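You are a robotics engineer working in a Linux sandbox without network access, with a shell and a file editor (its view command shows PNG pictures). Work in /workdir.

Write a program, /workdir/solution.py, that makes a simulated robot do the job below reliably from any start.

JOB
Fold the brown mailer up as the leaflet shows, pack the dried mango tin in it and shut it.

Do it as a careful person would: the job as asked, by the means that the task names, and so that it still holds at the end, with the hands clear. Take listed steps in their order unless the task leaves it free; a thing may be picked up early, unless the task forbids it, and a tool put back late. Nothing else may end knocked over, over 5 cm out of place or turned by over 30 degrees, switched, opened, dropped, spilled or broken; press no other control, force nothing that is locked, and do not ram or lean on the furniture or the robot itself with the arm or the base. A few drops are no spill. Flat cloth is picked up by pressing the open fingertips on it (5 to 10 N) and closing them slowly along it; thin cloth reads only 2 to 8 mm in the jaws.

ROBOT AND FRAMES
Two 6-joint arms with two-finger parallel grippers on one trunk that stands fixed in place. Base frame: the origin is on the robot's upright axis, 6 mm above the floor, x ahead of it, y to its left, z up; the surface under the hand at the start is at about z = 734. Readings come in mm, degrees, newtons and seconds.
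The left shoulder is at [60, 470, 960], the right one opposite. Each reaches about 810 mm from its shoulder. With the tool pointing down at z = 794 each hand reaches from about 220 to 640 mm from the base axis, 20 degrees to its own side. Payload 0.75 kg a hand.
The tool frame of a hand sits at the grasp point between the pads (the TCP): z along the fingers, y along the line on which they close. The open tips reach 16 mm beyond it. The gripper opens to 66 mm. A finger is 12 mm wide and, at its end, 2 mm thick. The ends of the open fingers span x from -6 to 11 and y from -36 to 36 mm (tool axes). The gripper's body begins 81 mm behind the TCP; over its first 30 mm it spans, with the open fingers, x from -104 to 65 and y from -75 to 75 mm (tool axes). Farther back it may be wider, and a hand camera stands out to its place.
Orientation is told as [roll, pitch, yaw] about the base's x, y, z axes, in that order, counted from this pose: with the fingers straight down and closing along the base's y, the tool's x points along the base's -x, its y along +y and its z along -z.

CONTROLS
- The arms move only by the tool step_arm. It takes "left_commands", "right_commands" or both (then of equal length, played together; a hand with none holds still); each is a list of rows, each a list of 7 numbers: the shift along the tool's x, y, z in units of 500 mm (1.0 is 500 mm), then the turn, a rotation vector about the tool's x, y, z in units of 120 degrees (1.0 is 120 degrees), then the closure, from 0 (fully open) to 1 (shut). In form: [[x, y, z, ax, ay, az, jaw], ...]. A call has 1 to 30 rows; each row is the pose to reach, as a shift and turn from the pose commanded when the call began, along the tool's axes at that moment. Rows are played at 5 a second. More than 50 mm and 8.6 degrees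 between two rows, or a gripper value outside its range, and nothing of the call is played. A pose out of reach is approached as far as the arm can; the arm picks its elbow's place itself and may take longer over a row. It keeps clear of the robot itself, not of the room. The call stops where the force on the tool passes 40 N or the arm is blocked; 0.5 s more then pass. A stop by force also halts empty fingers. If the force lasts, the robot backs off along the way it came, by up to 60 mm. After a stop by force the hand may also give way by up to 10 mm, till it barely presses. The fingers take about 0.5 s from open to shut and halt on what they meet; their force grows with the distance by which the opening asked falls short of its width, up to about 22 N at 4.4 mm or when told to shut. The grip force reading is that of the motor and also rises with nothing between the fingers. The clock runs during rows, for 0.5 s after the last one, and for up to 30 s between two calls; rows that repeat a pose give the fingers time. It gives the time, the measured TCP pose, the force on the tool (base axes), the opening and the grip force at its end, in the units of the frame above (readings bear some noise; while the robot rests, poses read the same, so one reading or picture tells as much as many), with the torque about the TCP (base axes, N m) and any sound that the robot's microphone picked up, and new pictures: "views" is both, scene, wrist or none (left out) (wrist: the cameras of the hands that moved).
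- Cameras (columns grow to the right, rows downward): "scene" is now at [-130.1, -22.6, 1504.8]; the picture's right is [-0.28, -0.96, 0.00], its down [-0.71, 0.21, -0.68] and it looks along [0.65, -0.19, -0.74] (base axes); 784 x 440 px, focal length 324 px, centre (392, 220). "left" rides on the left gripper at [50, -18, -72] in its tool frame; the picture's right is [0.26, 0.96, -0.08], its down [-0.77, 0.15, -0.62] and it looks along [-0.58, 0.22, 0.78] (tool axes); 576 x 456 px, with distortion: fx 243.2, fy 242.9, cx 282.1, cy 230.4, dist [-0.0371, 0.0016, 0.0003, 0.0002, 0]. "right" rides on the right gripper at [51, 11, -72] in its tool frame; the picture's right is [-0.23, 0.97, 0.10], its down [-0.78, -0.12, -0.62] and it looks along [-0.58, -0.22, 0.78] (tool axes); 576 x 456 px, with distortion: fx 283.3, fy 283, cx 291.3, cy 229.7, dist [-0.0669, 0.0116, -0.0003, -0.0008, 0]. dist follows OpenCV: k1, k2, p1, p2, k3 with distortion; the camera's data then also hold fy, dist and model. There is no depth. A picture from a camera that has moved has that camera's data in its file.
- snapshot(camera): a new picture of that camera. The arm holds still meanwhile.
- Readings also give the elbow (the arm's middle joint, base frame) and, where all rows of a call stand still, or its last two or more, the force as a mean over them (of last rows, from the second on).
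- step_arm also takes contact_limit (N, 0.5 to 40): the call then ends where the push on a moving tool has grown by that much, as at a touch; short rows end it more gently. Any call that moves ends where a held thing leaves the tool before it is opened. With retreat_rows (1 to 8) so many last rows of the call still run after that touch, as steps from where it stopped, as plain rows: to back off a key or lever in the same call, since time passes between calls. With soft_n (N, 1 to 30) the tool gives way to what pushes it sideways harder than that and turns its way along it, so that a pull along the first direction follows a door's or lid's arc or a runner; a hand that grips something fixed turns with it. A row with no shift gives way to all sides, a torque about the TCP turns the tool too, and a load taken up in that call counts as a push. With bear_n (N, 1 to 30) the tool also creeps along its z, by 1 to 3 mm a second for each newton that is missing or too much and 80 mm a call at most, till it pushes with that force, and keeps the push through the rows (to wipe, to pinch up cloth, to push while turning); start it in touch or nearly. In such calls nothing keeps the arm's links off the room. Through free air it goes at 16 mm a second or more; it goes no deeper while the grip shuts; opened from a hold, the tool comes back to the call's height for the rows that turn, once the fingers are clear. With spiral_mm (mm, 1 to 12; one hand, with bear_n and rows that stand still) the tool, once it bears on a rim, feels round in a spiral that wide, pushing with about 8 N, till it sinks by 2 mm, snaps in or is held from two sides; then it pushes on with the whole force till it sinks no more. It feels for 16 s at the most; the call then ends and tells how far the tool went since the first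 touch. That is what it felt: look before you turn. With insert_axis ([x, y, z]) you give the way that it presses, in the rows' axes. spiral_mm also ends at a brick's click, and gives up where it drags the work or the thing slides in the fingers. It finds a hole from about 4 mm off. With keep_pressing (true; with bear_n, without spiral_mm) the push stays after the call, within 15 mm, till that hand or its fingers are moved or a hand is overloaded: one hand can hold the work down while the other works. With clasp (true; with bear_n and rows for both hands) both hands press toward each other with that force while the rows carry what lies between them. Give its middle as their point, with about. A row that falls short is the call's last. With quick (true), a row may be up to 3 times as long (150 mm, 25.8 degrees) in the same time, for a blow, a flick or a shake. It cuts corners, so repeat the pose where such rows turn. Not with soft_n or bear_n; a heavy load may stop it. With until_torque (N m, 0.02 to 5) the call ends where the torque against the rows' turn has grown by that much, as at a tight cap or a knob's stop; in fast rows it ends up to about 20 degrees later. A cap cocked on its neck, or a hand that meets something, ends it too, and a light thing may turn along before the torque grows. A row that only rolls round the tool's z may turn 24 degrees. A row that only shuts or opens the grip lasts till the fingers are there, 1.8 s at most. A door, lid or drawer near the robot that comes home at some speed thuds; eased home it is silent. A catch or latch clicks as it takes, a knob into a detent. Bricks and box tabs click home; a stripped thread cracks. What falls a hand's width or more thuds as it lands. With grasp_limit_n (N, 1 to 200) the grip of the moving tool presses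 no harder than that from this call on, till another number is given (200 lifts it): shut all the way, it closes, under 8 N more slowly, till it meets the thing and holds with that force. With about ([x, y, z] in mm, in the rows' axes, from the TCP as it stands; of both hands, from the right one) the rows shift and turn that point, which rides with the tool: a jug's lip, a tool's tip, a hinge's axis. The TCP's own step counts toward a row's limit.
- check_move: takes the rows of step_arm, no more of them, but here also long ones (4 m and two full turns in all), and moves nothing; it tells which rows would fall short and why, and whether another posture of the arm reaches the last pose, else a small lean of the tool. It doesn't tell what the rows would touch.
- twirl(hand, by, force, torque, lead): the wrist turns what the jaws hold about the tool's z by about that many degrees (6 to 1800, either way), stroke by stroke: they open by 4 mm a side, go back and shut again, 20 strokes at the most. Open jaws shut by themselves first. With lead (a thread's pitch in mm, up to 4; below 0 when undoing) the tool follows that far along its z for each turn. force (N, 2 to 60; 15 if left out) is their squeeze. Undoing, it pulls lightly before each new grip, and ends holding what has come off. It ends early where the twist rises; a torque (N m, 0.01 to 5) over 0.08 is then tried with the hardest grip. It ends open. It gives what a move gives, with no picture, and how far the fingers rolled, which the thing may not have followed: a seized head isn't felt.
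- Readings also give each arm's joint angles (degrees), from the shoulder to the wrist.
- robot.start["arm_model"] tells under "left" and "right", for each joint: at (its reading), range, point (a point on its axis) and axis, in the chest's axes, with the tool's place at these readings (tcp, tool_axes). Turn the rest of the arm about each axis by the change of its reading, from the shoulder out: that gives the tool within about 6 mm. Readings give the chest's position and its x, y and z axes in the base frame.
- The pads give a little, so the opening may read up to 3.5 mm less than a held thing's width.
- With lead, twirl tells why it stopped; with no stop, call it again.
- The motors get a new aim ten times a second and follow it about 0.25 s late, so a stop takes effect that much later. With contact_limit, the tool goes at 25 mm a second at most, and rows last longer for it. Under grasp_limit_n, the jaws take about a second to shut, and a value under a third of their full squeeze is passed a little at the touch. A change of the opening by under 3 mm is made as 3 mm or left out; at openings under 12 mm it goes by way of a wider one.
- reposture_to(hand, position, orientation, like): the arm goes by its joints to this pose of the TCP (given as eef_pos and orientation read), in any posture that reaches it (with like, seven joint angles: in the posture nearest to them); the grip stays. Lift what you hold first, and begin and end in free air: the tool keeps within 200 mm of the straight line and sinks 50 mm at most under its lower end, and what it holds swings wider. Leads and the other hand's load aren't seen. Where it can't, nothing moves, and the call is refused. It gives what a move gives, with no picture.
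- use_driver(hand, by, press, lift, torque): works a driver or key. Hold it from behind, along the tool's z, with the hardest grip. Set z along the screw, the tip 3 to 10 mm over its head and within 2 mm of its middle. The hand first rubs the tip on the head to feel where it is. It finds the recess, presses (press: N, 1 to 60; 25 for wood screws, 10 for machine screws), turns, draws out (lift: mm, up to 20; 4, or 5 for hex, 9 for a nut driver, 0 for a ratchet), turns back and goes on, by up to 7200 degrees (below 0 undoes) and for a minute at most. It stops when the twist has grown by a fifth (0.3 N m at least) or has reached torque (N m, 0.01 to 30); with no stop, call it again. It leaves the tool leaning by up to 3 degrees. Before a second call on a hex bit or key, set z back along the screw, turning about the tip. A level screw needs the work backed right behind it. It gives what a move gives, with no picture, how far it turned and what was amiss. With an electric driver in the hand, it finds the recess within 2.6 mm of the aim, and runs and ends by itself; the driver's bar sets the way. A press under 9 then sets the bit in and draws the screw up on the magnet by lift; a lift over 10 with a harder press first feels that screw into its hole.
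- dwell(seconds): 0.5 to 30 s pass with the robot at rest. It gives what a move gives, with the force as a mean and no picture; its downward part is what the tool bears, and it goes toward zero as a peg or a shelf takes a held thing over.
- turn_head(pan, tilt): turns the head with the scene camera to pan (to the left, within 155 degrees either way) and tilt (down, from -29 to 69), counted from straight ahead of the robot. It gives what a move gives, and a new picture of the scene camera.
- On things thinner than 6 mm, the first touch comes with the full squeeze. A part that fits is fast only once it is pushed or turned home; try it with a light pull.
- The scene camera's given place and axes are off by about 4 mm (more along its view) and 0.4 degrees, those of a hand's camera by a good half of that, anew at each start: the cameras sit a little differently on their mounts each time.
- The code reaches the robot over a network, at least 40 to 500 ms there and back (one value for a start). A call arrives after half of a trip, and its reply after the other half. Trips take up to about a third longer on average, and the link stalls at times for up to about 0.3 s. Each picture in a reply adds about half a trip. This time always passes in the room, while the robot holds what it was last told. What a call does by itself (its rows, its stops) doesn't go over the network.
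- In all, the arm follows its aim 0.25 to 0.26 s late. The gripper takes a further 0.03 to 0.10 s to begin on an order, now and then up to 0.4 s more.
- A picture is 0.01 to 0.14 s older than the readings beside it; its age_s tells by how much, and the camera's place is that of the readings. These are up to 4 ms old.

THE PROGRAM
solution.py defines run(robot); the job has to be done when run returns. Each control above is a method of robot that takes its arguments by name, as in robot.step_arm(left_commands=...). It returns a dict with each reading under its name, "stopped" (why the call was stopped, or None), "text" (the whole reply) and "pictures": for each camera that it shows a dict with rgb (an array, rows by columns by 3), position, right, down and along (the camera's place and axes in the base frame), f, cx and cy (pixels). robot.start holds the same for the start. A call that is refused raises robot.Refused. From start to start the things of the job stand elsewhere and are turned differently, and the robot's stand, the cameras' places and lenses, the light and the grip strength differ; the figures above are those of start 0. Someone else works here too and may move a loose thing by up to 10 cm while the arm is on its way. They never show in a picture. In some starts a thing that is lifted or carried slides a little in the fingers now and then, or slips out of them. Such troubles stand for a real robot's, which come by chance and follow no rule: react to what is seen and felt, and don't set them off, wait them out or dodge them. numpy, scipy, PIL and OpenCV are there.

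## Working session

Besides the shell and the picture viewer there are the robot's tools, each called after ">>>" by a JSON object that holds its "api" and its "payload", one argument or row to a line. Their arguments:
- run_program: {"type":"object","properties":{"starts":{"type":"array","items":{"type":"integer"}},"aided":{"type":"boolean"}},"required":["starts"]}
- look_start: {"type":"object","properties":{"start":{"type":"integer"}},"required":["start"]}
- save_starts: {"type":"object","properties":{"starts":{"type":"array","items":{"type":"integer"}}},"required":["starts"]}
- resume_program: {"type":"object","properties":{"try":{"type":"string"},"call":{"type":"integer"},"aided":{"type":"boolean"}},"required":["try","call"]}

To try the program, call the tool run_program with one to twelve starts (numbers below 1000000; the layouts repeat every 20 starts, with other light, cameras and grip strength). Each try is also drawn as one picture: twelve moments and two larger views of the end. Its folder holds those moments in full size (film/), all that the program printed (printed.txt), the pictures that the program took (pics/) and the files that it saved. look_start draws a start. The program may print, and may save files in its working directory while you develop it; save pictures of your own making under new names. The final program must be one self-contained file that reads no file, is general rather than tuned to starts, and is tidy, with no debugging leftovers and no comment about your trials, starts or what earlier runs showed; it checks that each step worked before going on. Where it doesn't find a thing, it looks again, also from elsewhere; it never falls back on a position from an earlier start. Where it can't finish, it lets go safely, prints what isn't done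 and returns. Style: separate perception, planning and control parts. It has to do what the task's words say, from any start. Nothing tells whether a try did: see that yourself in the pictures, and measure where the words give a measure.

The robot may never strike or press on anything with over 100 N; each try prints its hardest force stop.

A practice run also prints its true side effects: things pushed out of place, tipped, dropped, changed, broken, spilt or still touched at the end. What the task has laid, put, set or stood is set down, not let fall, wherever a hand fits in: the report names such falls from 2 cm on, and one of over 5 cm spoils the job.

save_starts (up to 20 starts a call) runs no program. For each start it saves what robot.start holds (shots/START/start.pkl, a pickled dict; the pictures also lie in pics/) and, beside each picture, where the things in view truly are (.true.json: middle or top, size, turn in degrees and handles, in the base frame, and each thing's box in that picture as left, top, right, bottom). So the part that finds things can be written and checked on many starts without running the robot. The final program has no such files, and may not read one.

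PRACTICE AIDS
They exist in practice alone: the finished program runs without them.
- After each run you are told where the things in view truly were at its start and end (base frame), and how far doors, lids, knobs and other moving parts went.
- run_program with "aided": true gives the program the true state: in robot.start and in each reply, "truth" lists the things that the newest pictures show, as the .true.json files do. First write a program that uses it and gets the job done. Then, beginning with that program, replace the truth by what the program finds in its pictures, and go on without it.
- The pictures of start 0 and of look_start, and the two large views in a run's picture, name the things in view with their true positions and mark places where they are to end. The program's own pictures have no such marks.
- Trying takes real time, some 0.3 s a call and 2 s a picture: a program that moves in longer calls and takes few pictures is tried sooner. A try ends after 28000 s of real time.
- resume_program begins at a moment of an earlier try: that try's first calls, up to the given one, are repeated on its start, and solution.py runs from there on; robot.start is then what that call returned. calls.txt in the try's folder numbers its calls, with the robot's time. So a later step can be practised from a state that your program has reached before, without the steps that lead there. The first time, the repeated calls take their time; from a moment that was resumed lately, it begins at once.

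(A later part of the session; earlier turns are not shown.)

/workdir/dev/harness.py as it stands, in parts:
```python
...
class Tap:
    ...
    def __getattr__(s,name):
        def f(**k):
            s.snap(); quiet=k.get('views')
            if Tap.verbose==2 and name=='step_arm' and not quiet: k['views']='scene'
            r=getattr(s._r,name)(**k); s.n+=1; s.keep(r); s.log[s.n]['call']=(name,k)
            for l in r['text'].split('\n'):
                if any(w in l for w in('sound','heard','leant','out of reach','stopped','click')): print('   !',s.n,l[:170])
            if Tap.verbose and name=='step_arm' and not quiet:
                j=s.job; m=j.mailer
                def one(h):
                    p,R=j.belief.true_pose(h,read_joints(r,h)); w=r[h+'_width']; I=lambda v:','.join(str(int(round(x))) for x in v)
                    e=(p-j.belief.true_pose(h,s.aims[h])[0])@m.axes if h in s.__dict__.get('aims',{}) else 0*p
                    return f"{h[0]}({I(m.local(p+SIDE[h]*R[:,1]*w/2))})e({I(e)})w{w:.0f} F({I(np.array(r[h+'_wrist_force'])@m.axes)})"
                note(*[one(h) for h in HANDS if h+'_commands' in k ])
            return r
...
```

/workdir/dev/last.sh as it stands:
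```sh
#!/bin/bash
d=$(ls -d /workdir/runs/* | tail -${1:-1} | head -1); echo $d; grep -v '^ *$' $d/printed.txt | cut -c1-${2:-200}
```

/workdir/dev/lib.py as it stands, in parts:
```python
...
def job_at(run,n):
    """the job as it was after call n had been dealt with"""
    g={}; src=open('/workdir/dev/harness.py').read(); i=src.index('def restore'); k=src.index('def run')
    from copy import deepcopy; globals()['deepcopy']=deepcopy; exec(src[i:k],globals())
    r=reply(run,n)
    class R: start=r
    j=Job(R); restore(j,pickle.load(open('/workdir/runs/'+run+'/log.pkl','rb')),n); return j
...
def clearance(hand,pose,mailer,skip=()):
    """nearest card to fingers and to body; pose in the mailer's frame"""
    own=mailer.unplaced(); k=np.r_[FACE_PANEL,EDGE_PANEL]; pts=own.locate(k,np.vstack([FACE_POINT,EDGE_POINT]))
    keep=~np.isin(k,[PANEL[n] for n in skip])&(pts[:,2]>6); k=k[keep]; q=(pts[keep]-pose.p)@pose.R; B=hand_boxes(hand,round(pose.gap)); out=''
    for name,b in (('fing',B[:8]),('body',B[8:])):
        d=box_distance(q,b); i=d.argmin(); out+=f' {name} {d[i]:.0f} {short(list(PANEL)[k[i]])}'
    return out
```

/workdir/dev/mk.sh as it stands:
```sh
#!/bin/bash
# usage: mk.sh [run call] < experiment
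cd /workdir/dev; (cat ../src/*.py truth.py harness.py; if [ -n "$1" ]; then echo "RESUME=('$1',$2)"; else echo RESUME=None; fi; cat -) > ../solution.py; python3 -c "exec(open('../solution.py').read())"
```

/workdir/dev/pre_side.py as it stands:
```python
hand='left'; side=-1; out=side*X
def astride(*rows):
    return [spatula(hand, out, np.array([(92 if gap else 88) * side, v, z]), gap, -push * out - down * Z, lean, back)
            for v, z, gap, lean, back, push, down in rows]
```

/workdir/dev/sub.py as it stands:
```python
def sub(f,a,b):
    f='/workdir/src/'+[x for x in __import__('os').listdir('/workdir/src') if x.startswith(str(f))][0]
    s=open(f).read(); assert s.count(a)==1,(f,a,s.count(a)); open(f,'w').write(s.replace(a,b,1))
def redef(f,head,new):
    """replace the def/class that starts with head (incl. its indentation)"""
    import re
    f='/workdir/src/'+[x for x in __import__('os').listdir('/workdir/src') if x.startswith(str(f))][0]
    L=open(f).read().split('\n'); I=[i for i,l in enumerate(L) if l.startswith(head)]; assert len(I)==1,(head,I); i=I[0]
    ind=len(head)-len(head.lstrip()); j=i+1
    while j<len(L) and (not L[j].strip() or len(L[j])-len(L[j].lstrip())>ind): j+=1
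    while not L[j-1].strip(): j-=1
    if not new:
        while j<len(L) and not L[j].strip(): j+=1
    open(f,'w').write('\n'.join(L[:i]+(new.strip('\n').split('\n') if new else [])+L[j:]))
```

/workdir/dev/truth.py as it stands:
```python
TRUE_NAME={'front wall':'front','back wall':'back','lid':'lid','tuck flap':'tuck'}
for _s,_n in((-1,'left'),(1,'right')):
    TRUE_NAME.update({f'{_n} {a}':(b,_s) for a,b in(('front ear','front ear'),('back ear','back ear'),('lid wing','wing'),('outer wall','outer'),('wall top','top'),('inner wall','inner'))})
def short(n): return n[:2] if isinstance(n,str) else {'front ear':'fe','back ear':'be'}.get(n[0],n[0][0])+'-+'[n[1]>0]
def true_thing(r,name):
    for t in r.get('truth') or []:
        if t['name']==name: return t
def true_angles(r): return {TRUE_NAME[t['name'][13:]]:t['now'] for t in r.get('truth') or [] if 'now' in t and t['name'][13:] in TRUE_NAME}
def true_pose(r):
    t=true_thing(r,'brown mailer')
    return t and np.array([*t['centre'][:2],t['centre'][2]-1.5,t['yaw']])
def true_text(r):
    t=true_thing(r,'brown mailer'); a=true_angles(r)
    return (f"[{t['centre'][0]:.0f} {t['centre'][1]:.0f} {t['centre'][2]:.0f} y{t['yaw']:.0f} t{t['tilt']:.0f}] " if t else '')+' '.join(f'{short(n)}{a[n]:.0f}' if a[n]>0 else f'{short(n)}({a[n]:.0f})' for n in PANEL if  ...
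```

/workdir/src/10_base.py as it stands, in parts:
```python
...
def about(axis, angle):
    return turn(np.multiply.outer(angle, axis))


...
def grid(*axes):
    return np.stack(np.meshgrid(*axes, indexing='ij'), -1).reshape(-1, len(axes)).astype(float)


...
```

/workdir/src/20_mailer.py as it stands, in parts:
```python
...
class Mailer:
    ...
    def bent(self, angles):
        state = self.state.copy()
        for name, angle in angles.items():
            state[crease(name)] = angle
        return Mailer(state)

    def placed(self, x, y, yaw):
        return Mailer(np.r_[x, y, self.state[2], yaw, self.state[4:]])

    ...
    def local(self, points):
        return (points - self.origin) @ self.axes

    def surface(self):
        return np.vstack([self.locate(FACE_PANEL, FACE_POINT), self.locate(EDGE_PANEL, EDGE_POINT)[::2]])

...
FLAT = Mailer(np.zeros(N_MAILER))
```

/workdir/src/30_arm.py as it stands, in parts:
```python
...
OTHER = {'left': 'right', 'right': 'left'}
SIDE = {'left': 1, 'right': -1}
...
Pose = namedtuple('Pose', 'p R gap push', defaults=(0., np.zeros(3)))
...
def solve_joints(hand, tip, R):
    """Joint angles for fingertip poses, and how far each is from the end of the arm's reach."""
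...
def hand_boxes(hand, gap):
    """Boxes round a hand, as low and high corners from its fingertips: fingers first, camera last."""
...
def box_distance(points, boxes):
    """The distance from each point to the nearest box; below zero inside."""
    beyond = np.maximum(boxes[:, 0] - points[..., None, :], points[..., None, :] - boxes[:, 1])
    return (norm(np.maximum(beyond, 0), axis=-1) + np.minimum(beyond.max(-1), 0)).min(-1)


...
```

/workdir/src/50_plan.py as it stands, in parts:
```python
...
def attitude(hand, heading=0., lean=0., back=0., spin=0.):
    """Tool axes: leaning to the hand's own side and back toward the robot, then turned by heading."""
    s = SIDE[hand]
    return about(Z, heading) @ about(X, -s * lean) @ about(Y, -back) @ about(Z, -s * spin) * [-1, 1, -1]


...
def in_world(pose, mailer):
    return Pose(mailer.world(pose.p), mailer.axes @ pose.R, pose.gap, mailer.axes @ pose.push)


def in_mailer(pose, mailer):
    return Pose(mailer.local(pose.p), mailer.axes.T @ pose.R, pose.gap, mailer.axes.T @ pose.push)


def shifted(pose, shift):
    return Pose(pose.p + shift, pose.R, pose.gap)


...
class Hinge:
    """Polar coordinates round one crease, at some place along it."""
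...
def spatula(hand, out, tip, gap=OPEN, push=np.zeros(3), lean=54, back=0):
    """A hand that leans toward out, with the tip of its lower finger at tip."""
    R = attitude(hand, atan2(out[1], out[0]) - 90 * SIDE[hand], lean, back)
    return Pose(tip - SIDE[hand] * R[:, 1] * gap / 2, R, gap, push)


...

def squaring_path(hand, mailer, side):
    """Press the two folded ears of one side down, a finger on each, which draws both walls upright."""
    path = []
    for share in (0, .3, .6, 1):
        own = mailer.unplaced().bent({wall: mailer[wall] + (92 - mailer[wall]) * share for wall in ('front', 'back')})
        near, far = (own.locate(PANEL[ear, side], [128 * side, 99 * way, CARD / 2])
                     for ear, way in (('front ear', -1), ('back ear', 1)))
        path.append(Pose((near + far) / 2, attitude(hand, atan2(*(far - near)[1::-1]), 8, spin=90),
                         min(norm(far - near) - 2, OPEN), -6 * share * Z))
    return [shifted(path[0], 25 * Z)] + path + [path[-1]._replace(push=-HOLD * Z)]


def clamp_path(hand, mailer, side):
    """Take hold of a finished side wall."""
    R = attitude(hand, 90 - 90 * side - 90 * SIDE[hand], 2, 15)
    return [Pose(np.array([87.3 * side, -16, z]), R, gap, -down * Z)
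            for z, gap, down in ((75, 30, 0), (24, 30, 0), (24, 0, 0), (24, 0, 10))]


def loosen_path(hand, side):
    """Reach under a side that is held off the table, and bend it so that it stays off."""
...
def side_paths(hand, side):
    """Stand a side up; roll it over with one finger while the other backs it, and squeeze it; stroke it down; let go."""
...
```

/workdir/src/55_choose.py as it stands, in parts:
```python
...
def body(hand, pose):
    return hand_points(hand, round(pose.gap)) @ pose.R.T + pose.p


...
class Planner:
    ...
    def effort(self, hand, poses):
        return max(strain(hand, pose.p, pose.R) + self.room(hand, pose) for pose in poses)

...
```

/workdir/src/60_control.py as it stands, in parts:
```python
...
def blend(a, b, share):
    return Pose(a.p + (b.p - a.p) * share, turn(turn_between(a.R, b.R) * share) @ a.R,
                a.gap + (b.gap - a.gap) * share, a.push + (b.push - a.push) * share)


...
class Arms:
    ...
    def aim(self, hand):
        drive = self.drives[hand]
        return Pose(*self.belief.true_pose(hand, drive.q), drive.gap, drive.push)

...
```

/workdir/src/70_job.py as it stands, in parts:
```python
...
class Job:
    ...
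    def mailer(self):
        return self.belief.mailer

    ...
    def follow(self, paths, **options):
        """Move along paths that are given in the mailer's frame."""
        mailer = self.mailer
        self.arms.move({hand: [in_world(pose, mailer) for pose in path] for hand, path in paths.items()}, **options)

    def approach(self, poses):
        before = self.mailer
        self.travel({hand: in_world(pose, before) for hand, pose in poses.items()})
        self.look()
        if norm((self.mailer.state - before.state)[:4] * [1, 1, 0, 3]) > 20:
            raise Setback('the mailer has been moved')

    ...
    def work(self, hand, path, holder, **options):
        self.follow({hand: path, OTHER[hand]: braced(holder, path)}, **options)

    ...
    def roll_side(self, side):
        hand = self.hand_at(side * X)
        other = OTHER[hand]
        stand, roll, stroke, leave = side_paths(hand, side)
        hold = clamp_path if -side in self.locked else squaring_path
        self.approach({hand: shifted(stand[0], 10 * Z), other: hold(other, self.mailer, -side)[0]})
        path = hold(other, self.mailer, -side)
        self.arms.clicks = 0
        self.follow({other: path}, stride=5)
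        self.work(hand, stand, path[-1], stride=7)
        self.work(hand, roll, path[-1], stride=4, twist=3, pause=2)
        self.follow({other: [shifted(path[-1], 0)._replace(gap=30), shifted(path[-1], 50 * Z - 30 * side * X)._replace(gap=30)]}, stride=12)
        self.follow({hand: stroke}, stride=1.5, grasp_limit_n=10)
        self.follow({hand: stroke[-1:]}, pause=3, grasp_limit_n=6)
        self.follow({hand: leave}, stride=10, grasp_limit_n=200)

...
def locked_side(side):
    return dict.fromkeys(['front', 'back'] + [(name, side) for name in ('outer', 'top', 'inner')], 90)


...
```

```bash
cd /workdir && dev/last.sh 1 220
```

```text
/workdir/runs/077_start1
STEP #144 464s roll the left side over
#145 469s l(-227,-18,16)e(-2,2,-1)w6 F(0,-3,4) r(91,27,76)e(2,-4,0)w49 F(5,-4,1) | [368 0 738 y-93 t0] fr87 ba70 li(-17) fe-91 o-16 fe+91 be+83
#146 470s look q0.86 [367 1 735 y-92] fr87 ba71 li(-18) tu56 fe-92 be-91 o-15 fe+91 be+87 | [368 0 738 y-93 t0] fr87 ba70 li(-17) fe-91 o-16 fe+91 be+83
#147 475s r(92,13,42)e(3,1,-1)w23 F(-2,3,20) | [370 0 738 y-92 t0] fr92 ba86 li(-17) fe-91 o-16 fe+87 be+78
#148 482s l(-96,-20,69)e(-1,0,-3)w6 F(-4,-4,4) r(94,12,41)e(4,0,-1)w23 F(2,1,19) | [369 0 739 y-92 t1] fr92 fe-91 be-89 o-87 t-5 i-4 fe+86 be+76
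#149 489s l(-90,-12,14)e(2,0,-3)w8 F(-1,-2,1) r(95,13,41)e(5,1,-1)w24 F(2,-2,24) | [369 0 739 y-92 t0] fr92 ba86 fe-90 be-90 o-90 t-69 i-111 fe+84 be+74
#150 490s l(-90,-13,14)e(2,-1,-3)w8 F(-1,-3,2) r(95,13,41)e(5,1,-1)w24 F(2,-1,23) | [369 1 739 y-92 t0] fr92 ba86 fe-90 be-90 o-90 t-69 i-111 fe+84 be+74
#151 493s r(117,13,96)e(-2,-2,4)w30 F(-7,6,-2) | [370 3 738 y-92 t0] fr92 ba86 fe-90 be-90 o-90 t-69 i-111 fe+87 be+75
#152 496s l(-94,-12,4)e(-1,0,-3)w9 F(1,0,23) | [369 4 738 y-93 t0] fr92 ba86 fe-90 be-90 o-90 t-69 i-111 fe+87 be+75
#153 498s l(-94,-12,4)e(-1,0,-3)w9 F(0,-2,23) | [369 4 738 y-93 t0] fr92 ba85 fe-90 be-90 o-90 t-69 i-111 fe+87 be+75
#154 503s l(-114,-11,91)e(-2,1,-4)w66 F(1,0,-4) | [367 -8 738 y-92 t0] fr87 fe-89 be-87 o-52 t-38 i-66 fe+87 be+75
#155 507s l(-199,-1,172)e(-1,1,-1)w66 F(4,5,-2) r(198,14,177)e(0,-1,5)w66 F(-4,5,-2) | [367 -8 738 y-92 t0] tu54 fe-89 be-87 o-52 t-38 i-66 fe+87 be+75
#156 508s look q0.84 [366 -7 735 y-92] fr87 ba78 li(-18) tu56 fe-94 be-92 o-50 t-51 i-52 fe+91 be+83 | [367 -8 738 y-92 t0] tu54 fe-89 be-87 o-52 t-38 i-66 fe+87 be+75
  => [367 -8 738 y-92 t0] tu54 fe-89 be-87 o-52 t-38 i-66 fe+87 be+75 WRONG t-51 i-52
STEP #156 508s roll the left side over
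#157 534s l(-225,-20,16)e(1,0,0)w6 F(1,2,2) r(91,24,73)e(-1,-1,0)w43 F(6,-5,1) | [367 -8 738 y-92 t0] fr87 ba77 li(-16) fe-89 o-52 t-38 i-66 fe+87 be+75
#158 536s look q0.81 [366 -7 735 y-92] fr87 ba78 li(-18) tu56 fe-94 be-92 o-50 t-51 i-53 fe+90 be+83 | [367 -8 738 y-92 t0] fr87 ba77 li(-16) fe-89 o-52 t-38 i-66 fe+87 be+75
#159 540s r(95,12,39)e(3,-1,-4)w28 F(-1,1,17) | [364 -9 738 y-93 t0] fr92 ba77 li(-16) fe-89 o-52 t-38 i-66 fe+86 be+68
#160 547s l(-94,-23,68)e(1,-3,-3)w6 F(-3,-3,2) r(94,13,40)e(2,-1,-3)w28 F(1,0,15) | [364 -9 738 y-93 t0] fr92 ba77 fe-89 be-87 o-52 t-38 i-66 fe+86 be+68
   ! 161 stopped in row 19 (left hand): the force on the tool passed its limit at 40 N (the readings are from after the stop); the commanded pose is now the measured one
#161 552s l(-68,-20,56)e(41,-9,50)w47 F(3,3,4) r(94,13,39)e(2,-1,-3)w28 F(-2,1,3) | [364 -9 738 y-93 t0] fr92 fe-89 be-149 o-73 t-54 i-62 fe+88 be+66
Trying to roll the left side over: the move was stopped in row 19 (left hand): the force on the tool passed its limit at 40 N (the readings are from after the stop); the commanded pose is now the measured one.
#162 555s l(-100,-30,111)e(-1,0,0)w66 F(5,5,-3) | [364 -9 738 y-93 t0] fr92 ba78 fe-89 be-89 o-52 t-38 i-66 fe+88 be+66
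#163 557s r(105,31,103)e(1,-1,-1)w66 F(0,0,-5) | [347 -7 738 y-92 t0] fr87 fe-89 be-89 o-51 t-38 i-66 fe+88 be+64
#164 561s l(-202,-2,174)e(-1,-1,2)w66 F(3,5,-3) r(195,13,176)e(-1,1,3)w66 F(-3,7,-2) | [347 -7 738 y-92 t0] tu54 fe-89 be-89 o-51 t-38 i-66 fe+88 be+64
#165 562s look q0.82 [346 -6 735 y-92] fr87 ba65 li(-20) tu55 fe-93 be-93 o-51 t-51 i-53 fe+89 be+82 | [347 -7 738 y-92 t0] tu54 fe-89 be-89 o-51 t-38 i-66 fe+88 be+64
  => [347 -7 738 y-92 t0] tu54 fe-89 be-89 o-51 t-38 i-66 fe+88 be+64 WRONG t-51 i-53 be+82
STEP #165 562s roll the left side over
#166 587s l(-225,-21,17)e(1,-1,1)w7 F(0,0,2) r(92,37,75)e(0,0,-1)w56 F(5,-4,1) | [347 -7 738 y-92 t0] fr87 ba63 li(-18) fe-89 o-51 t-38 i-66 fe+88 be+64
#167 588s look q0.81 [346 -6 735 y-92] fr87 ba64 li(-20) tu55 fe-94 be-93 o-50 t-50 i-54 fe+89 be+83 | [347 -7 738 y-92 t0] fr87 ba63 li(-18) fe-89 o-51 t-38 i-66 fe+88 be+64
#168 593s r(97,13,36)e(5,-1,-6)w27 F(-2,3,15) | [342 -6 738 y-94 t0] fr92 ba63 li(-18) fe-89 o-51 t-38 i-66 fe+87 be+64
#169 600s l(-94,-23,71)e(1,-3,0)w7 F(-3,-4,2) r(97,12,36)e(5,-1,-7)w27 F(4,-2,12) | [342 -6 738 y-94 t0] fr92 ba63 fe-89 be-89 o-51 t-38 i-66 fe+87 be+64
#170 607s l(-67,-23,30)e(21,-11,13)w0 F(2,-6,17) r(98,13,36)e(6,-1,-6)w27 F(-1,3,17) | [342 -7 738 y-94 t0] fr92 ba73 fe-91 be-168 o-90 t-96 i-55 fe+87 be+62
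#171 608s l(-68,-23,30)e(20,-11,13)w0 F(2,-6,17) r(98,13,36)e(6,-1,-6)w27 F(-2,1,18) | [342 -7 738 y-94 t0] fr92 ba73 fe-91 be-168 o-90 t-97 i-54 fe+87 be+62
#172 611s r(122,15,93)e(-1,0,1)w30 F(-6,5,-2) | [342 -7 739 y-95 t0] fr91 ba72 fe-90 be-167 o-89 t-100 i-53 fe+88 be+64
   ! 173 stopped in row 8 (left hand): the force on the tool passed its limit at 41 N (the readings are from after the stop); the commanded pose is now the measured one
#173 614s l(-68,-23,31)e(20,-11,24)w0 F(-2,-2,6) | [343 -7 738 y-94 t0] fr91 ba72 fe-90 be-167 o-89 t-98 i-54 fe+88 be+64
Trying to roll the left side over: the move was stopped in row 8 (left hand): the force on the tool passed its limit at 41 N (the readings are from after the stop); the commanded pose is now the measured one.
#174 616s l(-72,-35,94)e(-2,1,0)w0 F(0,0,-4) | [335 12 777 y-82 t14] fr87 ba69 fe-89 be-162 o-85 t-65 i-73 fe+88 be+64
#175 619s r(132,31,158)e(1,-1,0)w66 F(-2,1,-4) | [335 12 777 y-82 t14] fr87 ba69 li(-17) fe-89 be-162 o-85 t-65 i-73 fe+88 be+64
#176 623s l(-200,0,174)e(0,-1,2)w66 F(3,6,-2) r(196,12,177)e(-1,1,4)w66 F(-4,6,0) | [334 20 738 y-82 t0] li(-17) tu54 fe-88 be-105 o-49 t-54 i-62 fe+88 be+64
#177 624s look q0.83 [332 20 735 y-81] fr87 ba68 li(-18) tu56 fe-93 be-93 o-48 t-53 i-62 fe+89 be+80 | [334 20 738 y-82 t0] li(-17) tu54 fe-88 be-105 o-49 t-54 i-62 fe+88 be+64
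  => [334 20 738 y-82 t0] li(-17) tu54 fe-88 be-105 o-49 t-54 i-62 fe+88 be+64 WRONG be-93 be+80
STEP #177 624s turn the tray to face the robot
#178 642s l(-47,-40,81)e(-2,-1,1)w40 F(-5,-2,1) | [334 20 738 y-82 t0] fr87 ba67 li(-17) fe-88 be-105 o-49 t-54 i-62 fe+88 be+64
#179 643s look q0.83 [332 20 735 y-81] fr87 ba68 li(-18) tu56 fe-93 be-94 o-48 t-52 i-62 fe+89 be+80 | [334 20 738 y-82 t0] fr87 ba67 li(-17) fe-88 be-105 o-49 t-54 i-62 fe+88 be+64
#180 647s l(-47,-59,34)e(-2,-1,-1)w2 F(0,1,1) | [331 20 738 y-82 t0] fr88 ba67 li(-17) fe-88 be-105 o-49 t-54 i-62 fe+88 be+64
#181 650s l(-28,2,33)e(-3,0,-2)w40 F(-5,-3,2) | [362 3 738 y-89 t0] fr87 ba66 li(-18) fe-88 be-99 o-49 t-54 i-62 fe+88 be+64
#182 652s l(-26,4,77)e(-1,2,-3)w40 F(0,0,-5) | [362 3 738 y-89 t0] fr87 ba66 li(-18) fe-88 be-99 o-49 t-54 i-62 fe+88 be+64
#183 655s l(-199,5,174)e(-1,-1,1)w66 F(2,4,-1) r(199,5,172)e(0,-1,0)w66 F(1,-6,0) | [362 3 738 y-89 t0] tu54 fe-88 be-99 o-49 t-54 i-62 fe+88 be+64
#184 656s look q0.88 [360 3 735 y-89] fr87 ba67 li(-19) tu55 fe-93 be-94 o-48 t-51 i-63 fe+90 be+75 | [362 3 738 y-89 t0] tu54 fe-88 be-99 o-49 t-54 i-62 fe+88 be+64
  => [362 3 738 y-89 t0] tu54 fe-88 be-99 o-49 t-54 i-62 fe+88 be+64 WRONG be+75
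STEP #184 656s roll the left side over
#185 661s l(-222,-21,17)e(3,-1,1)w8 F(0,2,2) r(97,35,73)e(-1,-1,-2)w55 F(5,-5,0) | [362 3 738 y-89 t0] fr87 ba66 li(-18) fe-88 o-49 t-54 i-62 fe+88 be+64
#186 662s look q0.83 [361 3 735 y-89] fr87 ba67 li(-19) tu55 fe-93 be-95 o-48 t-51 i-64 fe+89 be+75 | [362 3 738 y-89 t0] fr87 ba66 li(-18) fe-88 o-49 t-54 i-62 fe+88 be+64
#187 666s r(103,17,37)e(5,2,-6)w30 F(-2,4,16) | [359 3 738 y-90 t0] fr92 ba66 li(-18) fe-88 o-49 t-54 i-62 fe+86 be+62
#188 673s l(-93,-24,70)e(2,-4,-1)w8 F(-3,-2,3) r(103,17,37)e(5,2,-5)w30 F(1,0,15) | [359 3 738 y-90 t0] fr92 ba66 fe-88 be-99 o-49 t-54 i-62 fe+86 be+62
#189 680s l(-57,-17,45)e(31,-5,28)w0 F(1,-5,25) r(106,18,35)e(8,3,-7)w30 F(-1,2,16) | [359 3 738 y-90 t0] fr92 ba68 fe-89 be-150 o-77 t-18 i-106 fe+86 be+59
#190 681s l(-56,-17,45)e(32,-5,28)w0 F(4,-4,24) r(106,18,35)e(8,3,-7)w30 F(-2,2,16) | [359 3 738 y-90 t0] fr92 ba68 fe-89 be-151 o-78 t-18 i-106 fe+86 be+59
#191 685s r(127,16,93)e(-1,1,0)w30 F(-6,6,-4) | [359 5 738 y-91 t0] fr92 ba67 fe-89 be-153 o-81 t-17 i-111 fe+88 be+64
#192 688s l(-92,-16,3)e(-4,-4,-4)w0 F(-6,-4,23) | [351 71 738 y-101 t0] fr87 ba67 fe-89 be-98 o-52 t-38 i-66 fe+88 be+64
#193 689s l(-92,-16,3)e(-4,-4,-4)w0 F(-6,-5,23) | [351 71 738 y-101 t0] fr87 ba67 fe-89 be-98 o-52 t-38 i-66 fe+88 be+64
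#194 694s l(-112,-13,92)e(0,-1,-3)w66 F(1,0,-4) | [352 68 738 y-101 t0] fr87 ba67 li(-18) fe-89 be-98 o-50 t-38 i-66 be+64
#195 698s l(-198,9,174)e(-1,-1,2)w66 F(4,4,-1) r(198,4,177)e(-1,1,4)w66 F(-3,5,-1) | [352 68 738 y-101 t0] fr87 li(-18) tu54 fe-89 be-98 o-50 t-38 i-66 be+64
#196 699s look q0.88 [351 69 735 y-100] fr87 ba67 li(-19) tu56 fe-93 be-97 o-50 t-39 i-65 fe+89 be+70 | [352 68 738 y-101 t0] fr87 li(-18) tu54 fe-89 be-98 o-50 t-38 i-66 be+64
  => [352 68 738 y-101 t0] fr87 li(-18) tu54 fe-89 be-98 o-50 t-38 i-66 be+64 
```

```bash
cd /workdir && cat > dev/t16.py <<'E'
exec(open('/workdir/dev/lib.py').read())
j=job_at('071_start6',182)
base=j.mailer.placed(368,0,-90)
res=[]
for side in (1,):
    hand='right' if side>0 else 'left'; other=OTHER[hand]
    m=base.bent({**locked_side(1),**locked_side(-1),'lid':-8,'tuck':52})
    card=m.surface(); card=card[(card[:,2]>m.origin[2]+10)&(m.local(card)[:,0]*side<75)|(card[:,2]>m.origin[2]+65)]
    for pv,pb in ((-16,15),(-10,24)):
        pinch=in_world(spatula(hand,side*X,np.array([92*side,pv,9]),9,lean=0,back=pb),m)
        pts=np.vstack([grid(*(np.linspace(a,b,int((b-a)/10)+2) for a,b in zip(*box))) for box in hand_boxes(hand,9)])@pinch.R.T+pinch.p
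        for v,lean,head,spin in product((15,25,35),(45,52,60,68),(-10,0,10,20,30),range(-180,180,30)):
            R=attitude(other,90+head*SIDE[other],lean,0,spin)
            pose=in_world(Pose(np.array([90*side,v,57]),R,0),m)
            B=hand_boxes(other,0)
            d1=box_distance((pts-pose.p)@pose.R,B).min(); d2=box_distance((card-pose.p)@pose.R,B).min()
            q,sp=solve_joints(other,pose.p,pose.R)
            res.append((min(d1,d2+5),pv,pb,v,lean,head,spin,d1,d2,j.plan.effort(other,[pose]),*q,sp))
res=np.array(res); res=res[res[:,9]<60]; res=res[np.argsort(-res[:,0])]
print(res[:25].round())
E
python3 dev/t16.py
```

```text
[[   2.  -16.   15.   35.   68.    0. -180.    7.   -3.    0.   47.   54.   80.  107.   42.  138.  105.]
 [   2.  -10.   24.   35.   68.    0. -180.    8.   -3.    0.   47.   54.   80.  107.   42.  138.  105.]
 [  -2.  -16.   15.   35.   60.    0. -180.   -1.   -7.    0.   48.   52.   78.   92.   36.  153.   99.]
 [  -2.  -10.   24.   35.   60.    0. -180.   -1.   -7.    0.   48.   52.   78.   92.   36.  153.   99.]
 [  -4.  -10.   24.   15.   68.   10. -180.   -4.   -5.    0.   52.   50.   90.  131.   35.  122.  138.]
 [  -4.  -10.   24.   25.   60.    0.  -30.    1.   -9.    0.   48.   52.   79.   93.   36.    2.  102.]
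 [  -5.  -10.   24.   25.   68.    0.  -30.   -2.  -10.    0.   47.   54.   81.  108.   42.  -13.  108.]
 [  -5.  -10.   24.   15.   68.    0.  150.   -1.  -10.   18.   48.   52.   84.  111.   41.  164.  118.]
 [  -5.  -16.   15.   15.   68.    0.  150.   -4.  -10.   18.   48.   52.   84.  111.   41.  164.  118.]
 [  -6.  -10.   24.   25.   68.    0. -180.    6.  -11.    0.   47.   53.   82.  109.   42.  136.  112.]
 [  -6.  -16.   15.   25.   68.    0. -180.    3.  -11.    0.   47.   53.   82.  109.   42.  136.  112.]
 [  -6.  -10.   24.   25.   45.   10. -120.   -6.  -11.    0.   53.   47.   77.   55.   23.  138.   97.]
 [  -6.  -10.   24.   35.   52.   10.  150.   -6.   -9.    0.   52.   48.   79.   80.   22. -157.  104.]
 [  -6.  -16.   15.   25.   60.   10.  120.   -5.  -11.    0.   52.   48.   85.  111.   26. -159.  122.]
 [  -6.  -10.   24.   25.   60.   10.  120.   -5.  -11.    0.   52.   48.   85.  111.   26. -159.  122.]
 [  -6.  -10.   24.   25.   60.   10.  -60.   -5.  -11.    0.   51.   49.   85.  112.   27.   20.  122.]
 [  -6.  -16.   15.   25.   60.   10.  -60.   -4.  -11.    0.   51.   49.   85.  112.   27.   20.  122.]
 [  -7.  -10.   24.   15.   45.    0.  150.   -6.  -12.    0.   52.   49.   74.   55.   32. -140.   87.]
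 [  -7.  -16.   15.   15.   60.  -10. -180.    1.  -12.    0.   47.   54.   74.   84.   44.  155.   89.]
 [  -7.  -10.   24.   15.   60.  -10. -180.    3.  -12.    0.   47.   54.   74.   84.   44.  155.   89.]
 [  -7.  -10.   24.   15.   60.   10. -150.   -7.   -6.    0.   53.   47.   88.  116.   26.  107.  130.]
 [  -7.  -16.   15.   15.   52.    0.  150.   -7.   -9.    0.   51.   49.   78.   76.   31. -160.  100.]
 [  -7.  -10.   24.   25.   60.   10. -150.   -3.  -12.    0.   52.   48.   86.  113.   27.  110.  124.]
 [  -7.  -10.   24.   25.   52.   10.  150.   -7.   -5.    0.   53.   47.   81.   83.   21. -160.  110.]
 [  -7.  -10.   24.   35.   68.   20. -150.   -7.   -9.    6.   54.   50.   90.  150.   31.   80.  138.]]
```

```bash
cd /workdir && sed -i "s/if Tap.verbose==2 and name=='step_arm' and not quiet: k\['views'\]='scene'/if Tap.verbose>=2 and name=='step_arm' and not quiet: k['views']='scene' if Tap.verbose==2 else 'both'/" dev/harness.py && (sed "s/hand='left'; side=-1/hand='right'; side=1/" dev/pre_side.py; cat <<'E'
def main(j):
    Tap.verbose=3
    for p in astride((-13, 17, 42, 8, 15, 2, 2), (-12, 11, 40, 3, 15, 0, 2),(-12, 11, 30, 3, 15, 0, 2), (-12, 11, 20, 2, 15, 0, 1), (-12, 11, 0, 0, 15, 0, 1),(-12, 11, 0, 0, 15, 0, 1),(-12, 11, 0, 0, 15, 0, 20),(-12, 11, 0, 0, 15, 0, 20)):
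        j.follow({hand:[p]},stride=4,twist=3,pause=1)
E
) | dev/mk.sh 071_start6 188
```

```text
(no output)
```

>>> {"api": "resume_program", "payload": {
  "try": "071_start6",
  "call": 188,
  "aided": true
}}

```text
start 6: the program ran to its end; ended at 646 s after 9 calls; force stops 1, the hardest at 40 N; side effects: mailer right side is still touched; mailer right inner is still touched; picture: runs/078_start6/film.png
truly, at the start (base frame, mm): brown mailer middle [338.0, 115.0, 746.0], turned -112.0 degrees; dried mango tin middle [489.0, -259.0, 761.0], turned 120.0 degrees; brown mailer inside top [341.0, 113.0, 747.0], turned -112.0 degrees; brown mailer front wall middle [261.0, 145.0, 746.0], turned to 0.0 degrees (shut 90.0, open 0.0); brown mailer right inner wall middle [273.0, -49.0, 746.0], turned to 0.0 degrees (shut 90.0, open 0.0); brown mailer back wall middle [415.0, 84.0, 746.0], turned to -0.0 degrees (shut 90.0, open 0.0); brown mailer right wall top middle [284.0, -22.0, 746.0], turned to 0.0 degrees (shut 90.0, open 0.0); brown mailer left outer wall middle [381.0, 224.0, 746.0], turned to -0.0 degrees (shut 90.0, open 0.0); brown mailer right outer wall middle [294.0, 6.0, 746.0], turned to -0.0 degrees (shut 90.0, open 0.0); brown mailer left front ear middle [303.0, 249.0, 746.0], turned to -0.0 degrees (shut 90.0, open 0.0); brown mailer right back ear middle [372.0, -19.0, 746.0], turned to 0.0 degrees (shut 90.0, open 0.0); brown mailer left back ear middle [455.0, 189.0, 746.0], turned to 0.0 degrees (shut 90.0, open 0.0); brown mailer right front ear middle [220.0, 41.0, 746.0], turned to -0.0 degrees (shut 90.0, open 0.0); brown mailer left wall top middle [392.0, 252.0, 746.0], turned to 0.0 degrees (shut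 90.0, open 0.0); brown mailer left inner wall middle [402.0, 279.0, 746.0], turned to 0.0 degrees (shut 90.0, open 0.0); brown mailer lid middle [491.0, 55.0, 746.0], turned to -0.0 degrees (shut 90.0, open 0.0)
truly, at the end (base frame, mm): brown mailer middle [366.0, 5.0, 746.0], turned -89.0 degrees; dried mango tin middle [501.0, -296.0, 761.0], turned 143.0 degrees; brown mailer inside top [370.0, 5.0, 748.0], turned -89.0 degrees; brown mailer right front ear middle [335.0, -83.0, 771.0], turned to 89.5 degrees (shut 90.0, open 0.0); brown mailer right outer wall middle [367.0, -86.0, 773.0], turned to 89.7 degrees (shut 90.0, open 0.0); brown mailer right inner wall middle [366.0, -79.0, 774.0], turned to 100.2 degrees (shut 90.0, open 0.0); brown mailer right wall top middle [366.0, -83.0, 800.0], turned to 80.2 degrees (shut 90.0, open 0.0); brown mailer left wall top middle [365.0, 93.0, 799.0], turned to 92.2 degrees (shut 90.0, open 0.0); brown mailer left outer wall middle [365.0, 96.0, 773.0], turned to 89.5 degrees (shut 90.0, open 0.0); brown mailer left front ear middle [333.0, 92.0, 771.0], turned to 89.5 degrees (shut 90.0, open 0.0); brown mailer left inner wall middle [365.0, 89.0, 773.0], turned to 87.0 degrees (shut 90.0, open 0.0); brown mailer front wall middle [309.0, 5.0, 772.0], turned to 90.4 degrees (shut 90.0, open 0.0); brown mailer left lid wing middle [433.0, 104.0, 854.0], turned to 0.1 degrees (shut 90.0, open 0.0); brown mailer back wall middle [423.0, 6.0, 773.0], turned to 88.5 degrees (shut 90.0, open 0.0); brown mailer right lid wing middle [435.0, -93.0, 854.0], turned to -0.1 degrees (shut 90.0, open 0.0); brown mailer lid middle [434.0, 6.0, 853.0], turned to -9.7 degrees (shut 90.0, open 0.0)
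truly, parts that move: brown mailer front wall turns from 90 (shut) to 0 (open) degrees: 0 at the start, 0 to 145.8 on the way, 90.4 at the end; brown mailer right inner wall turns from 90 (shut) to 0 (open) degrees: 0 at the start, 0 to 106.5 on the way, 100.2 at the end; brown mailer back wall turns from 90 (shut) to 0 (open) degrees: -0 at the start, -0 to 139.4 on the way, 88.5 at the end; brown mailer right wall top turns from 90 (shut) to 0 (open) degrees: 0 at the start, 0 to 99.4 on the way, 80.2 at the end; brown mailer left outer wall turns from 90 (shut) to 0 (open) degrees: -0 at the start, -0 to 90.6 on the way, 89.5 at the end; brown mailer right outer wall turns from 90 (shut) to 0 (open) degrees: -0 at the start, -0 to 90.5 on the way, 89.7 at the end; brown mailer left front ear turns from 90 (shut) to 0 (open) degrees: -0 at the start, -20.5 to 172 on the way, 89.5 at the end; brown mailer right back ear turns from 90 (shut) to 0 (open) degrees: 0 at the start, -8.2 to 164.4 on the way, 89.4 at the end
```

```bash
cd /workdir && dev/last.sh 1 220
```

```text
/workdir/runs/078_start6
#189 630s r(86,-19,18)e(-6,-6,1)w43 F(4,-4,4) | [361 11 746 y-90 t0] fr90 ba88 fe-90 be-90 o-90 t-92 i-87 fe+90 be+90 o+90 t+99 i+36
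#190 632s r(90,-15,10)e(-2,-3,-1)w40 F(4,-2,4) | [363 7 746 y-90 t0] fr90 ba88 fe-90 be-90 o-90 t-92 i-87 fe+90 be+90 o+90 t+99 i+47
#191 634s r(90,-15,10)e(-1,-3,-1)w29 F(-7,3,-4) | [363 6 746 y-90 t0] fr90 ba88 fe-90 be-90 o-90 t-92 i-87 fe+90 be+90 o+90 t+99 i+57
   ! 192 stopped in row 3 (right hand): the held thing left the tool; the commanded pose is now the measured one
#192 636s r(93,-14,12)e(1,-2,1)w21 F(3,-1,0) | [363 3 746 y-89 t0] fr90 ba88 fe-90 be-90 o-90 t-92 i-87 fe+89 be+89 o+89 t+79 i+87
#193 638s l(-151,-15,75)e(1,1,0)w30 F(0,0,1) r(90,-12,12)e(-1,0,1)w18 F(5,-5,4) | [364 6 746 y-89 t0] fr90 ba88 li(-10) fe-90 o-90 t-92 i-87 fe+90 o+89 t+79 i+89
#194 640s r(89,-12,12)e(-3,0,1)w8 F(4,-3,4) | [366 6 746 y-90 t0] fr90 ba88 li(-10) fe-90 o-90 t-92 i-87 fe+90 o+90 t+74 i+106
#195 642s r(90,-12,12)e(-2,0,1)w8 F(4,-3,5) | [366 5 747 y-90 t0] fr90 ba88 li(-10) fe-90 o-90 t-92 i-87 fe+90 o+90 t+74 i+106
#196 644s r(90,-12,11)e(-2,0,0)w8 F(-3,2,21) | [366 5 746 y-89 t0] fr90 ba88 li(-10) fe-90 o-90 t-92 i-87 fe+90 o+90 t+77 i+103
#197 646s r(90,-12,11)e(-2,0,0)w8 F(-2,1,21) | [366 5 746 y-89 t0] fr90 ba88 li(-10) fe-90 o-90 t-92 i-87 fe+90 o+90 t+80 i+100
```

```bash
cd /workdir && (cat dev/pre_side.py; cat <<'E'
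def main(j):
    Tap.verbose=3
    a=in_mailer(j.arms.aim(hand),j.mailer)
    for b in astride((-20, 37, 55, 54, 0, 3, 0), (-20, 30, 51, 32, 6, 4, 2), (-17, 25, 45, 18, 11, 4, 2)):
        for s in (.33,.67,1): j.follow({hand:[blend(a,b,s)]},stride=4,twist=3)
        a=b
E
) | dev/mk.sh 071_start1 148
```

```text
(no output)
```

>>> {"api": "resume_program", "payload": {
  "try": "071_start1",
  "call": 148,
  "aided": true
}}

```text
start 1: the program ran to its end; ended at 503 s after 9 calls; force stops 0; side effects: mailer right front ear is still touched; mailer right back ear is still touched; mailer left side is still touched; mailer left inner is still touched; picture: runs/079_start1/film.png
truly, at the start (base frame, mm): brown mailer middle [432.0, 305.0, 738.0], turned 150.0 degrees; dried mango tin middle [296.0, -53.0, 754.0], turned -97.0 degrees; brown mailer inside top [430.0, 302.0, 740.0], turned 150.0 degrees; brown mailer right front ear middle [375.0, 432.0, 738.0], turned to -0.0 degrees (shut 90.0, open 0.0); brown mailer right wall top middle [304.0, 378.0, 738.0], turned to -0.0 degrees (shut 90.0, open 0.0); brown mailer right inner wall middle [278.0, 393.0, 738.0], turned to -0.0 degrees (shut 90.0, open 0.0); brown mailer right outer wall middle [330.0, 363.0, 738.0], turned to -0.0 degrees (shut 90.0, open 0.0); brown mailer front wall middle [473.0, 377.0, 738.0], turned to 0.0 degrees (shut 90.0, open 0.0); brown mailer right back ear middle [294.0, 290.0, 738.0], turned to 0.0 degrees (shut 90.0, open 0.0); brown mailer tuck flap middle [312.0, 95.0, 738.0], turned to -0.0 degrees (shut 90.0, open 0.0); brown mailer back wall middle [391.0, 233.0, 738.0], turned to -0.0 degrees (shut 90.0, open 0.0); brown mailer lid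 middle [351.0, 162.0, 738.0], turned to -0.0 degrees (shut 90.0, open 0.0); brown mailer left lid wing middle [436.0, 112.0, 738.0], turned to 0.0 degrees (shut 90.0, open 0.0); brown mailer right lid wing middle [264.0, 210.0, 738.0], turned to 0.0 degrees (shut 90.0, open 0.0); brown mailer left front ear middle [570.0, 321.0, 738.0], turned to -0.0 degrees (shut 90.0, open 0.0); brown mailer left outer wall middle [534.0, 247.0, 738.0], turned to -0.0 degrees (shut 90.0, open 0.0)
truly, at the end (base frame, mm): brown mailer middle [369.0, 0.0, 738.0], turned -92.0 degrees; dried mango tin middle [505.0, -278.0, 754.0], turned -162.0 degrees; brown mailer inside top [373.0, 0.0, 740.0], turned -92.0 degrees; brown mailer left front ear middle [341.0, 88.0, 763.0], turned to 90.7 degrees (shut 90.0, open 0.0); brown mailer left inner wall middle [371.0, 63.0, 779.0], turned to 52.1 degrees (shut 90.0, open 0.0); brown mailer left wall top middle [372.0, 88.0, 792.0], turned to 72.7 degrees (shut 90.0, open 0.0); brown mailer left outer wall middle [372.0, 91.0, 765.0], turned to 89.5 degrees (shut 90.0, open 0.0); brown mailer right front ear middle [335.0, -87.0, 763.0], turned to 87.8 degrees (shut 90.0, open 0.0); brown mailer right back ear middle [400.0, -94.0, 765.0], turned to 76.7 degrees (shut 90.0, open 0.0); brown mailer right outer wall middle [365.0, -117.0, 739.0], turned to 1.0 degrees (shut 90.0, open 0.0); brown mailer right wall top middle [364.0, -147.0, 739.0], turned to -0.0 degrees (shut 90.0, open 0.0); brown mailer front wall middle [314.0, 2.0, 765.0], turned to 91.6 degrees (shut 90.0, open 0.0); brown mailer right lid wing middle [445.0, -101.0, 844.0], turned to 0.1 degrees (shut 90.0, open 0.0); brown mailer right inner wall middle [363.0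, -176.0, 740.0], turned to -0.0 degrees (shut 90.0, open 0.0); brown mailer back wall middle [427.0, -2.0, 765.0], turned to 86.6 degrees (shut 90.0, open 0.0); brown mailer left lid wing middle [452.0, 96.0, 844.0], turned to 0.1 degrees (shut 90.0, open 0.0)
truly, parts that move: brown mailer right front ear turns from 90 (shut) to 0 (open) degrees: -0 at the start, -0 to 91.1 on the way, 87.8 at the end; brown mailer right wall top turns from 90 (shut) to 0 (open) degrees: -0 at the start, -0 to -0 on the way, -0 at the end; brown mailer right inner wall turns from 90 (shut) to 0 (open) degrees: -0 at the start, -0 to -0 on the way, -0 at the end; brown mailer right outer wall turns from 90 (shut) to 0 (open) degrees: -0 at the start, -0 to 2.1 on the way, 1 at the end; brown mailer front wall turns from 90 (shut) to 0 (open) degrees: 0 at the start, 0 to 92.5 on the way, 91.6 at the end; brown mailer right back ear turns from 90 (shut) to 0 (open) degrees: 0 at the start, 0 to 83.1 on the way, 76.7 at the end; brown mailer tuck flap turns from 90 (shut) to 0 (open) degrees: -0 at the start, -0 to 53.9 on the way, 53.9 at the end; brown mailer back wall turns from 90 (shut) to 0 (open) degrees: -0 at the start, -0 to 87.1 on the way, 86.6 at the end
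```

```bash
cd /workdir && dev/last.sh 1 220
```

```text
/workdir/runs/079_start1
#149 487s l(-99,-17,56)e(-5,3,-4)w22 F(-6,-3,4) | [369 0 738 y-92 t0] fr92 fe-91 be-90 o-90 t-10 i-6 fe+87 be+76 o+2
#150 489s l(-98,-17,45)e(-5,3,-3)w39 F(-7,-3,5) | [369 0 739 y-92 t0] fr92 fe-91 be-90 o-90 t-28 i-11 fe+87 be+77
#151 490s l(-95,-18,35)e(-3,2,-3)w54 F(-6,-2,4) | [369 0 739 y-92 t0] fr92 fe-91 be-91 o-90 t-42 i-11 fe+88 be+77
#152 492s l(-93,-19,34)e(-1,1,0)w54 F(-2,1,-3) | [369 0 738 y-92 t0] fr92 fe-91 be-91 o-90 t-53 i-11 fe+87 be+76
#153 494s l(-91,-19,34)e(1,0,2)w52 F(-1,1,-2) | [369 0 738 y-92 t0] fr92 fe-91 be-91 o-90 t-66 i-11 fe+87 be+76
#154 496s l(-91,-20,31)e(1,0,1)w52 F(-3,0,0) | [369 0 738 y-92 t0] fr92 fe-91 be-90 o-90 t-69 i-21 fe+87 be+76
#155 498s l(-91,-20,28)e(2,-1,-1)w49 F(-5,-2,6) | [369 0 738 y-92 t0] fr92 ba87 fe-91 be-90 o-90 t-71 i-34 fe+88 be+77
#156 500s l(-90,-20,25)e(2,-2,-2)w46 F(-5,-3,4) | [369 0 738 y-92 t0] fr92 ba87 fe-91 be-90 o-90 t-72 i-44 fe+88 be+77
#157 502s l(-90,-20,23)e(1,-3,-2)w44 F(-7,-3,6) | [369 0 738 y-92 t0] fr92 ba87 fe-91 be-90 o-90 t-73 i-52 fe+88 be+77
```

```bash
cd /workdir && python3 - <<'E'
exec(open('/workdir/dev/sub.py').read())
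redef(50,'def squaring_path','')
redef(50,'def clamp_path','''
def clamp_path(hand, mailer, side):
    """Pinch the back ear of one side, bare or inside its wall, and push it down, which draws the back wall upright."""
    hinge, R = Hinge(FLAT, 'back', 87.3 * side), attitude(hand, 90 - 90 * side - 90 * SIDE[hand], 3, 24)
    return [Pose(hinge.centre + about(X, wall - 90) @ [0, -35, 22] + rise * Z, about(X, wall - 90) @ R, gap, -down * Z)
            for wall, rise, gap, down in ((mailer['back'], 50, 36, 0), (mailer['back'], 0, 36, 0), (mailer['back'], 0, 0, 0),
                                          (88, 0, 0, 4), (88, 0, 0, 12))]
''')
sub(70,'''        hold = clamp_path if -side in self.locked else squaring_path
        self.approach({hand: shifted(stand[0], 10 * Z), other: hold(other, self.mailer, -side)[0]})
        path = hold(other, self.mailer, -side)
''','''        self.approach({hand: shifted(stand[0], 10 * Z), other: clamp_path(other, self.mailer, -side)[0]})
        path = clamp_path(other, self.mailer, -side)
''')
exec(open('/workdir/dev/lib.py').read())
j=job_at('071_start1',144)
for x in (345,370,395):
  for lid in (-17,-6):
    m=j.mailer.placed(x,0,-90).bent({'lid':lid})
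    for p in clamp_path('right',m,1)[::2]:
        w=in_world(p,m); print(x,lid,p.p.round(),round(j.plan.effort('right',[w])),solve_joints('right',w.p,w.R)[0].round(),clearance('right',p,m,[('back ear',1)]))
st,roll,stroke,leave=side_paths('left',-1); h=clamp_path('right',m,1)[-1]
print([round(box_distance((body('left',p)-h.p)@h.R,hand_boxes('right',0)).min()) for p in roll])
E
```

```text
345 -17 [87. 30. 84.] 0 [51. 33. 86. -3. 56. 54.]  fing 48 li body 16 tu
345 -17 [87. 30. 34.] 0 [51. 38. 87. -3. 49. 54.]  fing 26 fe+ body -0 tu
345 -17 [87. 22. 25.] 0 [ 58.  35.  99. -31.  35.  83.]  fing 6 fe+ body 22 fr
345 -6 [87. 30. 84.] 0 [51. 33. 86. -3. 56. 54.]  fing 43 tu body 8 tu
345 -6 [87. 30. 34.] 0 [51. 38. 87. -3. 49. 54.]  fing 26 fe+ body -5 li
345 -6 [87. 22. 25.] 0 [ 58.  35.  99. -31.  35.  83.]  fing 6 fe+ body 22 fr
370 -17 [87. 30. 84.] 0 [49. 36. 80. -2. 58. 51.]  fing 48 li body 16 tu
370 -17 [87. 30. 34.] 0 [49. 41. 82. -3. 52. 52.]  fing 26 fe+ body -0 tu
370 -17 [87. 22. 25.] 0 [ 56.  37.  95. -29.  36.  78.]  fing 6 fe+ body 22 fr
370 -6 [87. 30. 84.] 0 [49. 36. 80. -2. 58. 51.]  fing 43 tu body 8 tu
370 -6 [87. 30. 34.] 0 [49. 41. 82. -3. 52. 52.]  fing 26 fe+ body -5 li
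370 -6 [87. 22. 25.] 0 [ 56.  37.  95. -29.  36.  78.]  fing 6 fe+ body 22 fr
395 -17 [87. 30. 84.] 0 [47. 39. 75. -2. 61. 49.]  fing 48 li body 16 tu
395 -17 [87. 30. 34.] 0 [47. 44. 76. -2. 54. 49.]  fing 26 fe+ body -0 tu
395 -17 [87. 22. 25.] 0 [ 53.  39.  91. -27.  37.  74.]  fing 6 fe+ body 22 fr
395 -6 [87. 30. 84.] 0 [47. 39. 75. -2. 61. 49.]  fing 43 tu body 8 tu
395 -6 [87. 30. 34.] 0 [47. 44. 76. -2. 54. 49.]  fing 26 fe+ body -5 li
395 -6 [87. 22. 25.] 0 [ 53.  39.  91. -27.  37.  74.]  fing 6 fe+ body 22 fr
[78, 70, 44, 26, 24, 25, 27]
```

```bash
cd /workdir && python3 - <<'E'
exec(open('/workdir/dev/sub.py').read())
sub(50,"SIDE[hand], 3, 24)","SIDE[hand], 3, 32)")
sub(50,"[0, -35, 22]","[0, -33, 20]")
exec(open('/workdir/dev/lib.py').read())
j=job_at('071_start1',144)
for x in (345,395):
  for lid in (-17,-6):
    m=j.mailer.placed(x,0,-90).bent({'lid':lid})
    for p in clamp_path('right',m,1)[::2]:
        w=in_world(p,m); print(x,lid,p.p.round(),round(j.plan.effort('right',[w])),solve_joints('right',w.p,w.R)[0].round(),clearance('right',p,m,[('back ear',1)]))
E
(cat dev/pre_side.py; cat <<'E'
def main(j):
    self=j; other='right'
    stand, roll, stroke, leave = side_paths(hand, side)
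    self.approach({hand: shifted(stand[0], 10 * Z), other: clamp_path(other, self.mailer, -side)[0]})
    path = clamp_path(other, self.mailer, -side)
    Tap.verbose=3
    for p in path[1:]: self.follow({other: [p]}, stride=5)
    self.work(hand, stand, path[-1], stride=7)
    for p in roll: self.work(hand, [p], path[-1], stride=4, twist=3)
    self.follow({hand: stroke}, stride=1.5, grasp_limit_n=10)
E
) | dev/mk.sh 071_start1 144
```

```text
345 -17 [87. 32. 81.] 0 [ 54.  31.  91. -12.  49.  63.]  fing 47 ba body 27 tu
345 -17 [87. 32. 31.] 0 [ 54.  37.  92. -14.  42.  65.]  fing 23 fe+ body 15 tu
345 -17 [87. 24. 23.] 0 [ 61.  36. 102. -48.  34. 101.]  fing 1 fe+ body 11 fr
345 -6 [87. 32. 81.] 0 [ 54.  31.  91. -12.  49.  63.]  fing 44 w+ body 16 tu
345 -6 [87. 32. 31.] 0 [ 54.  37.  92. -14.  42.  65.]  fing 23 fe+ body -2 tu
345 -6 [87. 24. 23.] 0 [ 61.  36. 102. -48.  34. 101.]  fing 1 fe+ body 11 fr
395 -17 [87. 32. 81.] 0 [ 49.  36.  81. -10.  52.  56.]  fing 47 ba body 27 tu
395 -17 [87. 32. 31.] 0 [ 49.  42.  83. -12.  46.  58.]  fing 23 fe+ body 15 tu
395 -17 [87. 24. 23.] 0 [ 56.  39.  95. -44.  34.  92.]  fing 1 fe+ body 11 fr
395 -6 [87. 32. 81.] 0 [ 49.  36.  81. -10.  52.  56.]  fing 44 w+ body 16 tu
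395 -6 [87. 32. 31.] 0 [ 49.  42.  83. -12.  46.  58.]  fing 23 fe+ body -2 tu
395 -6 [87. 24. 23.] 0 [ 56.  39.  95. -44.  34.  92.]  fing 1 fe+ body 11 fr
```

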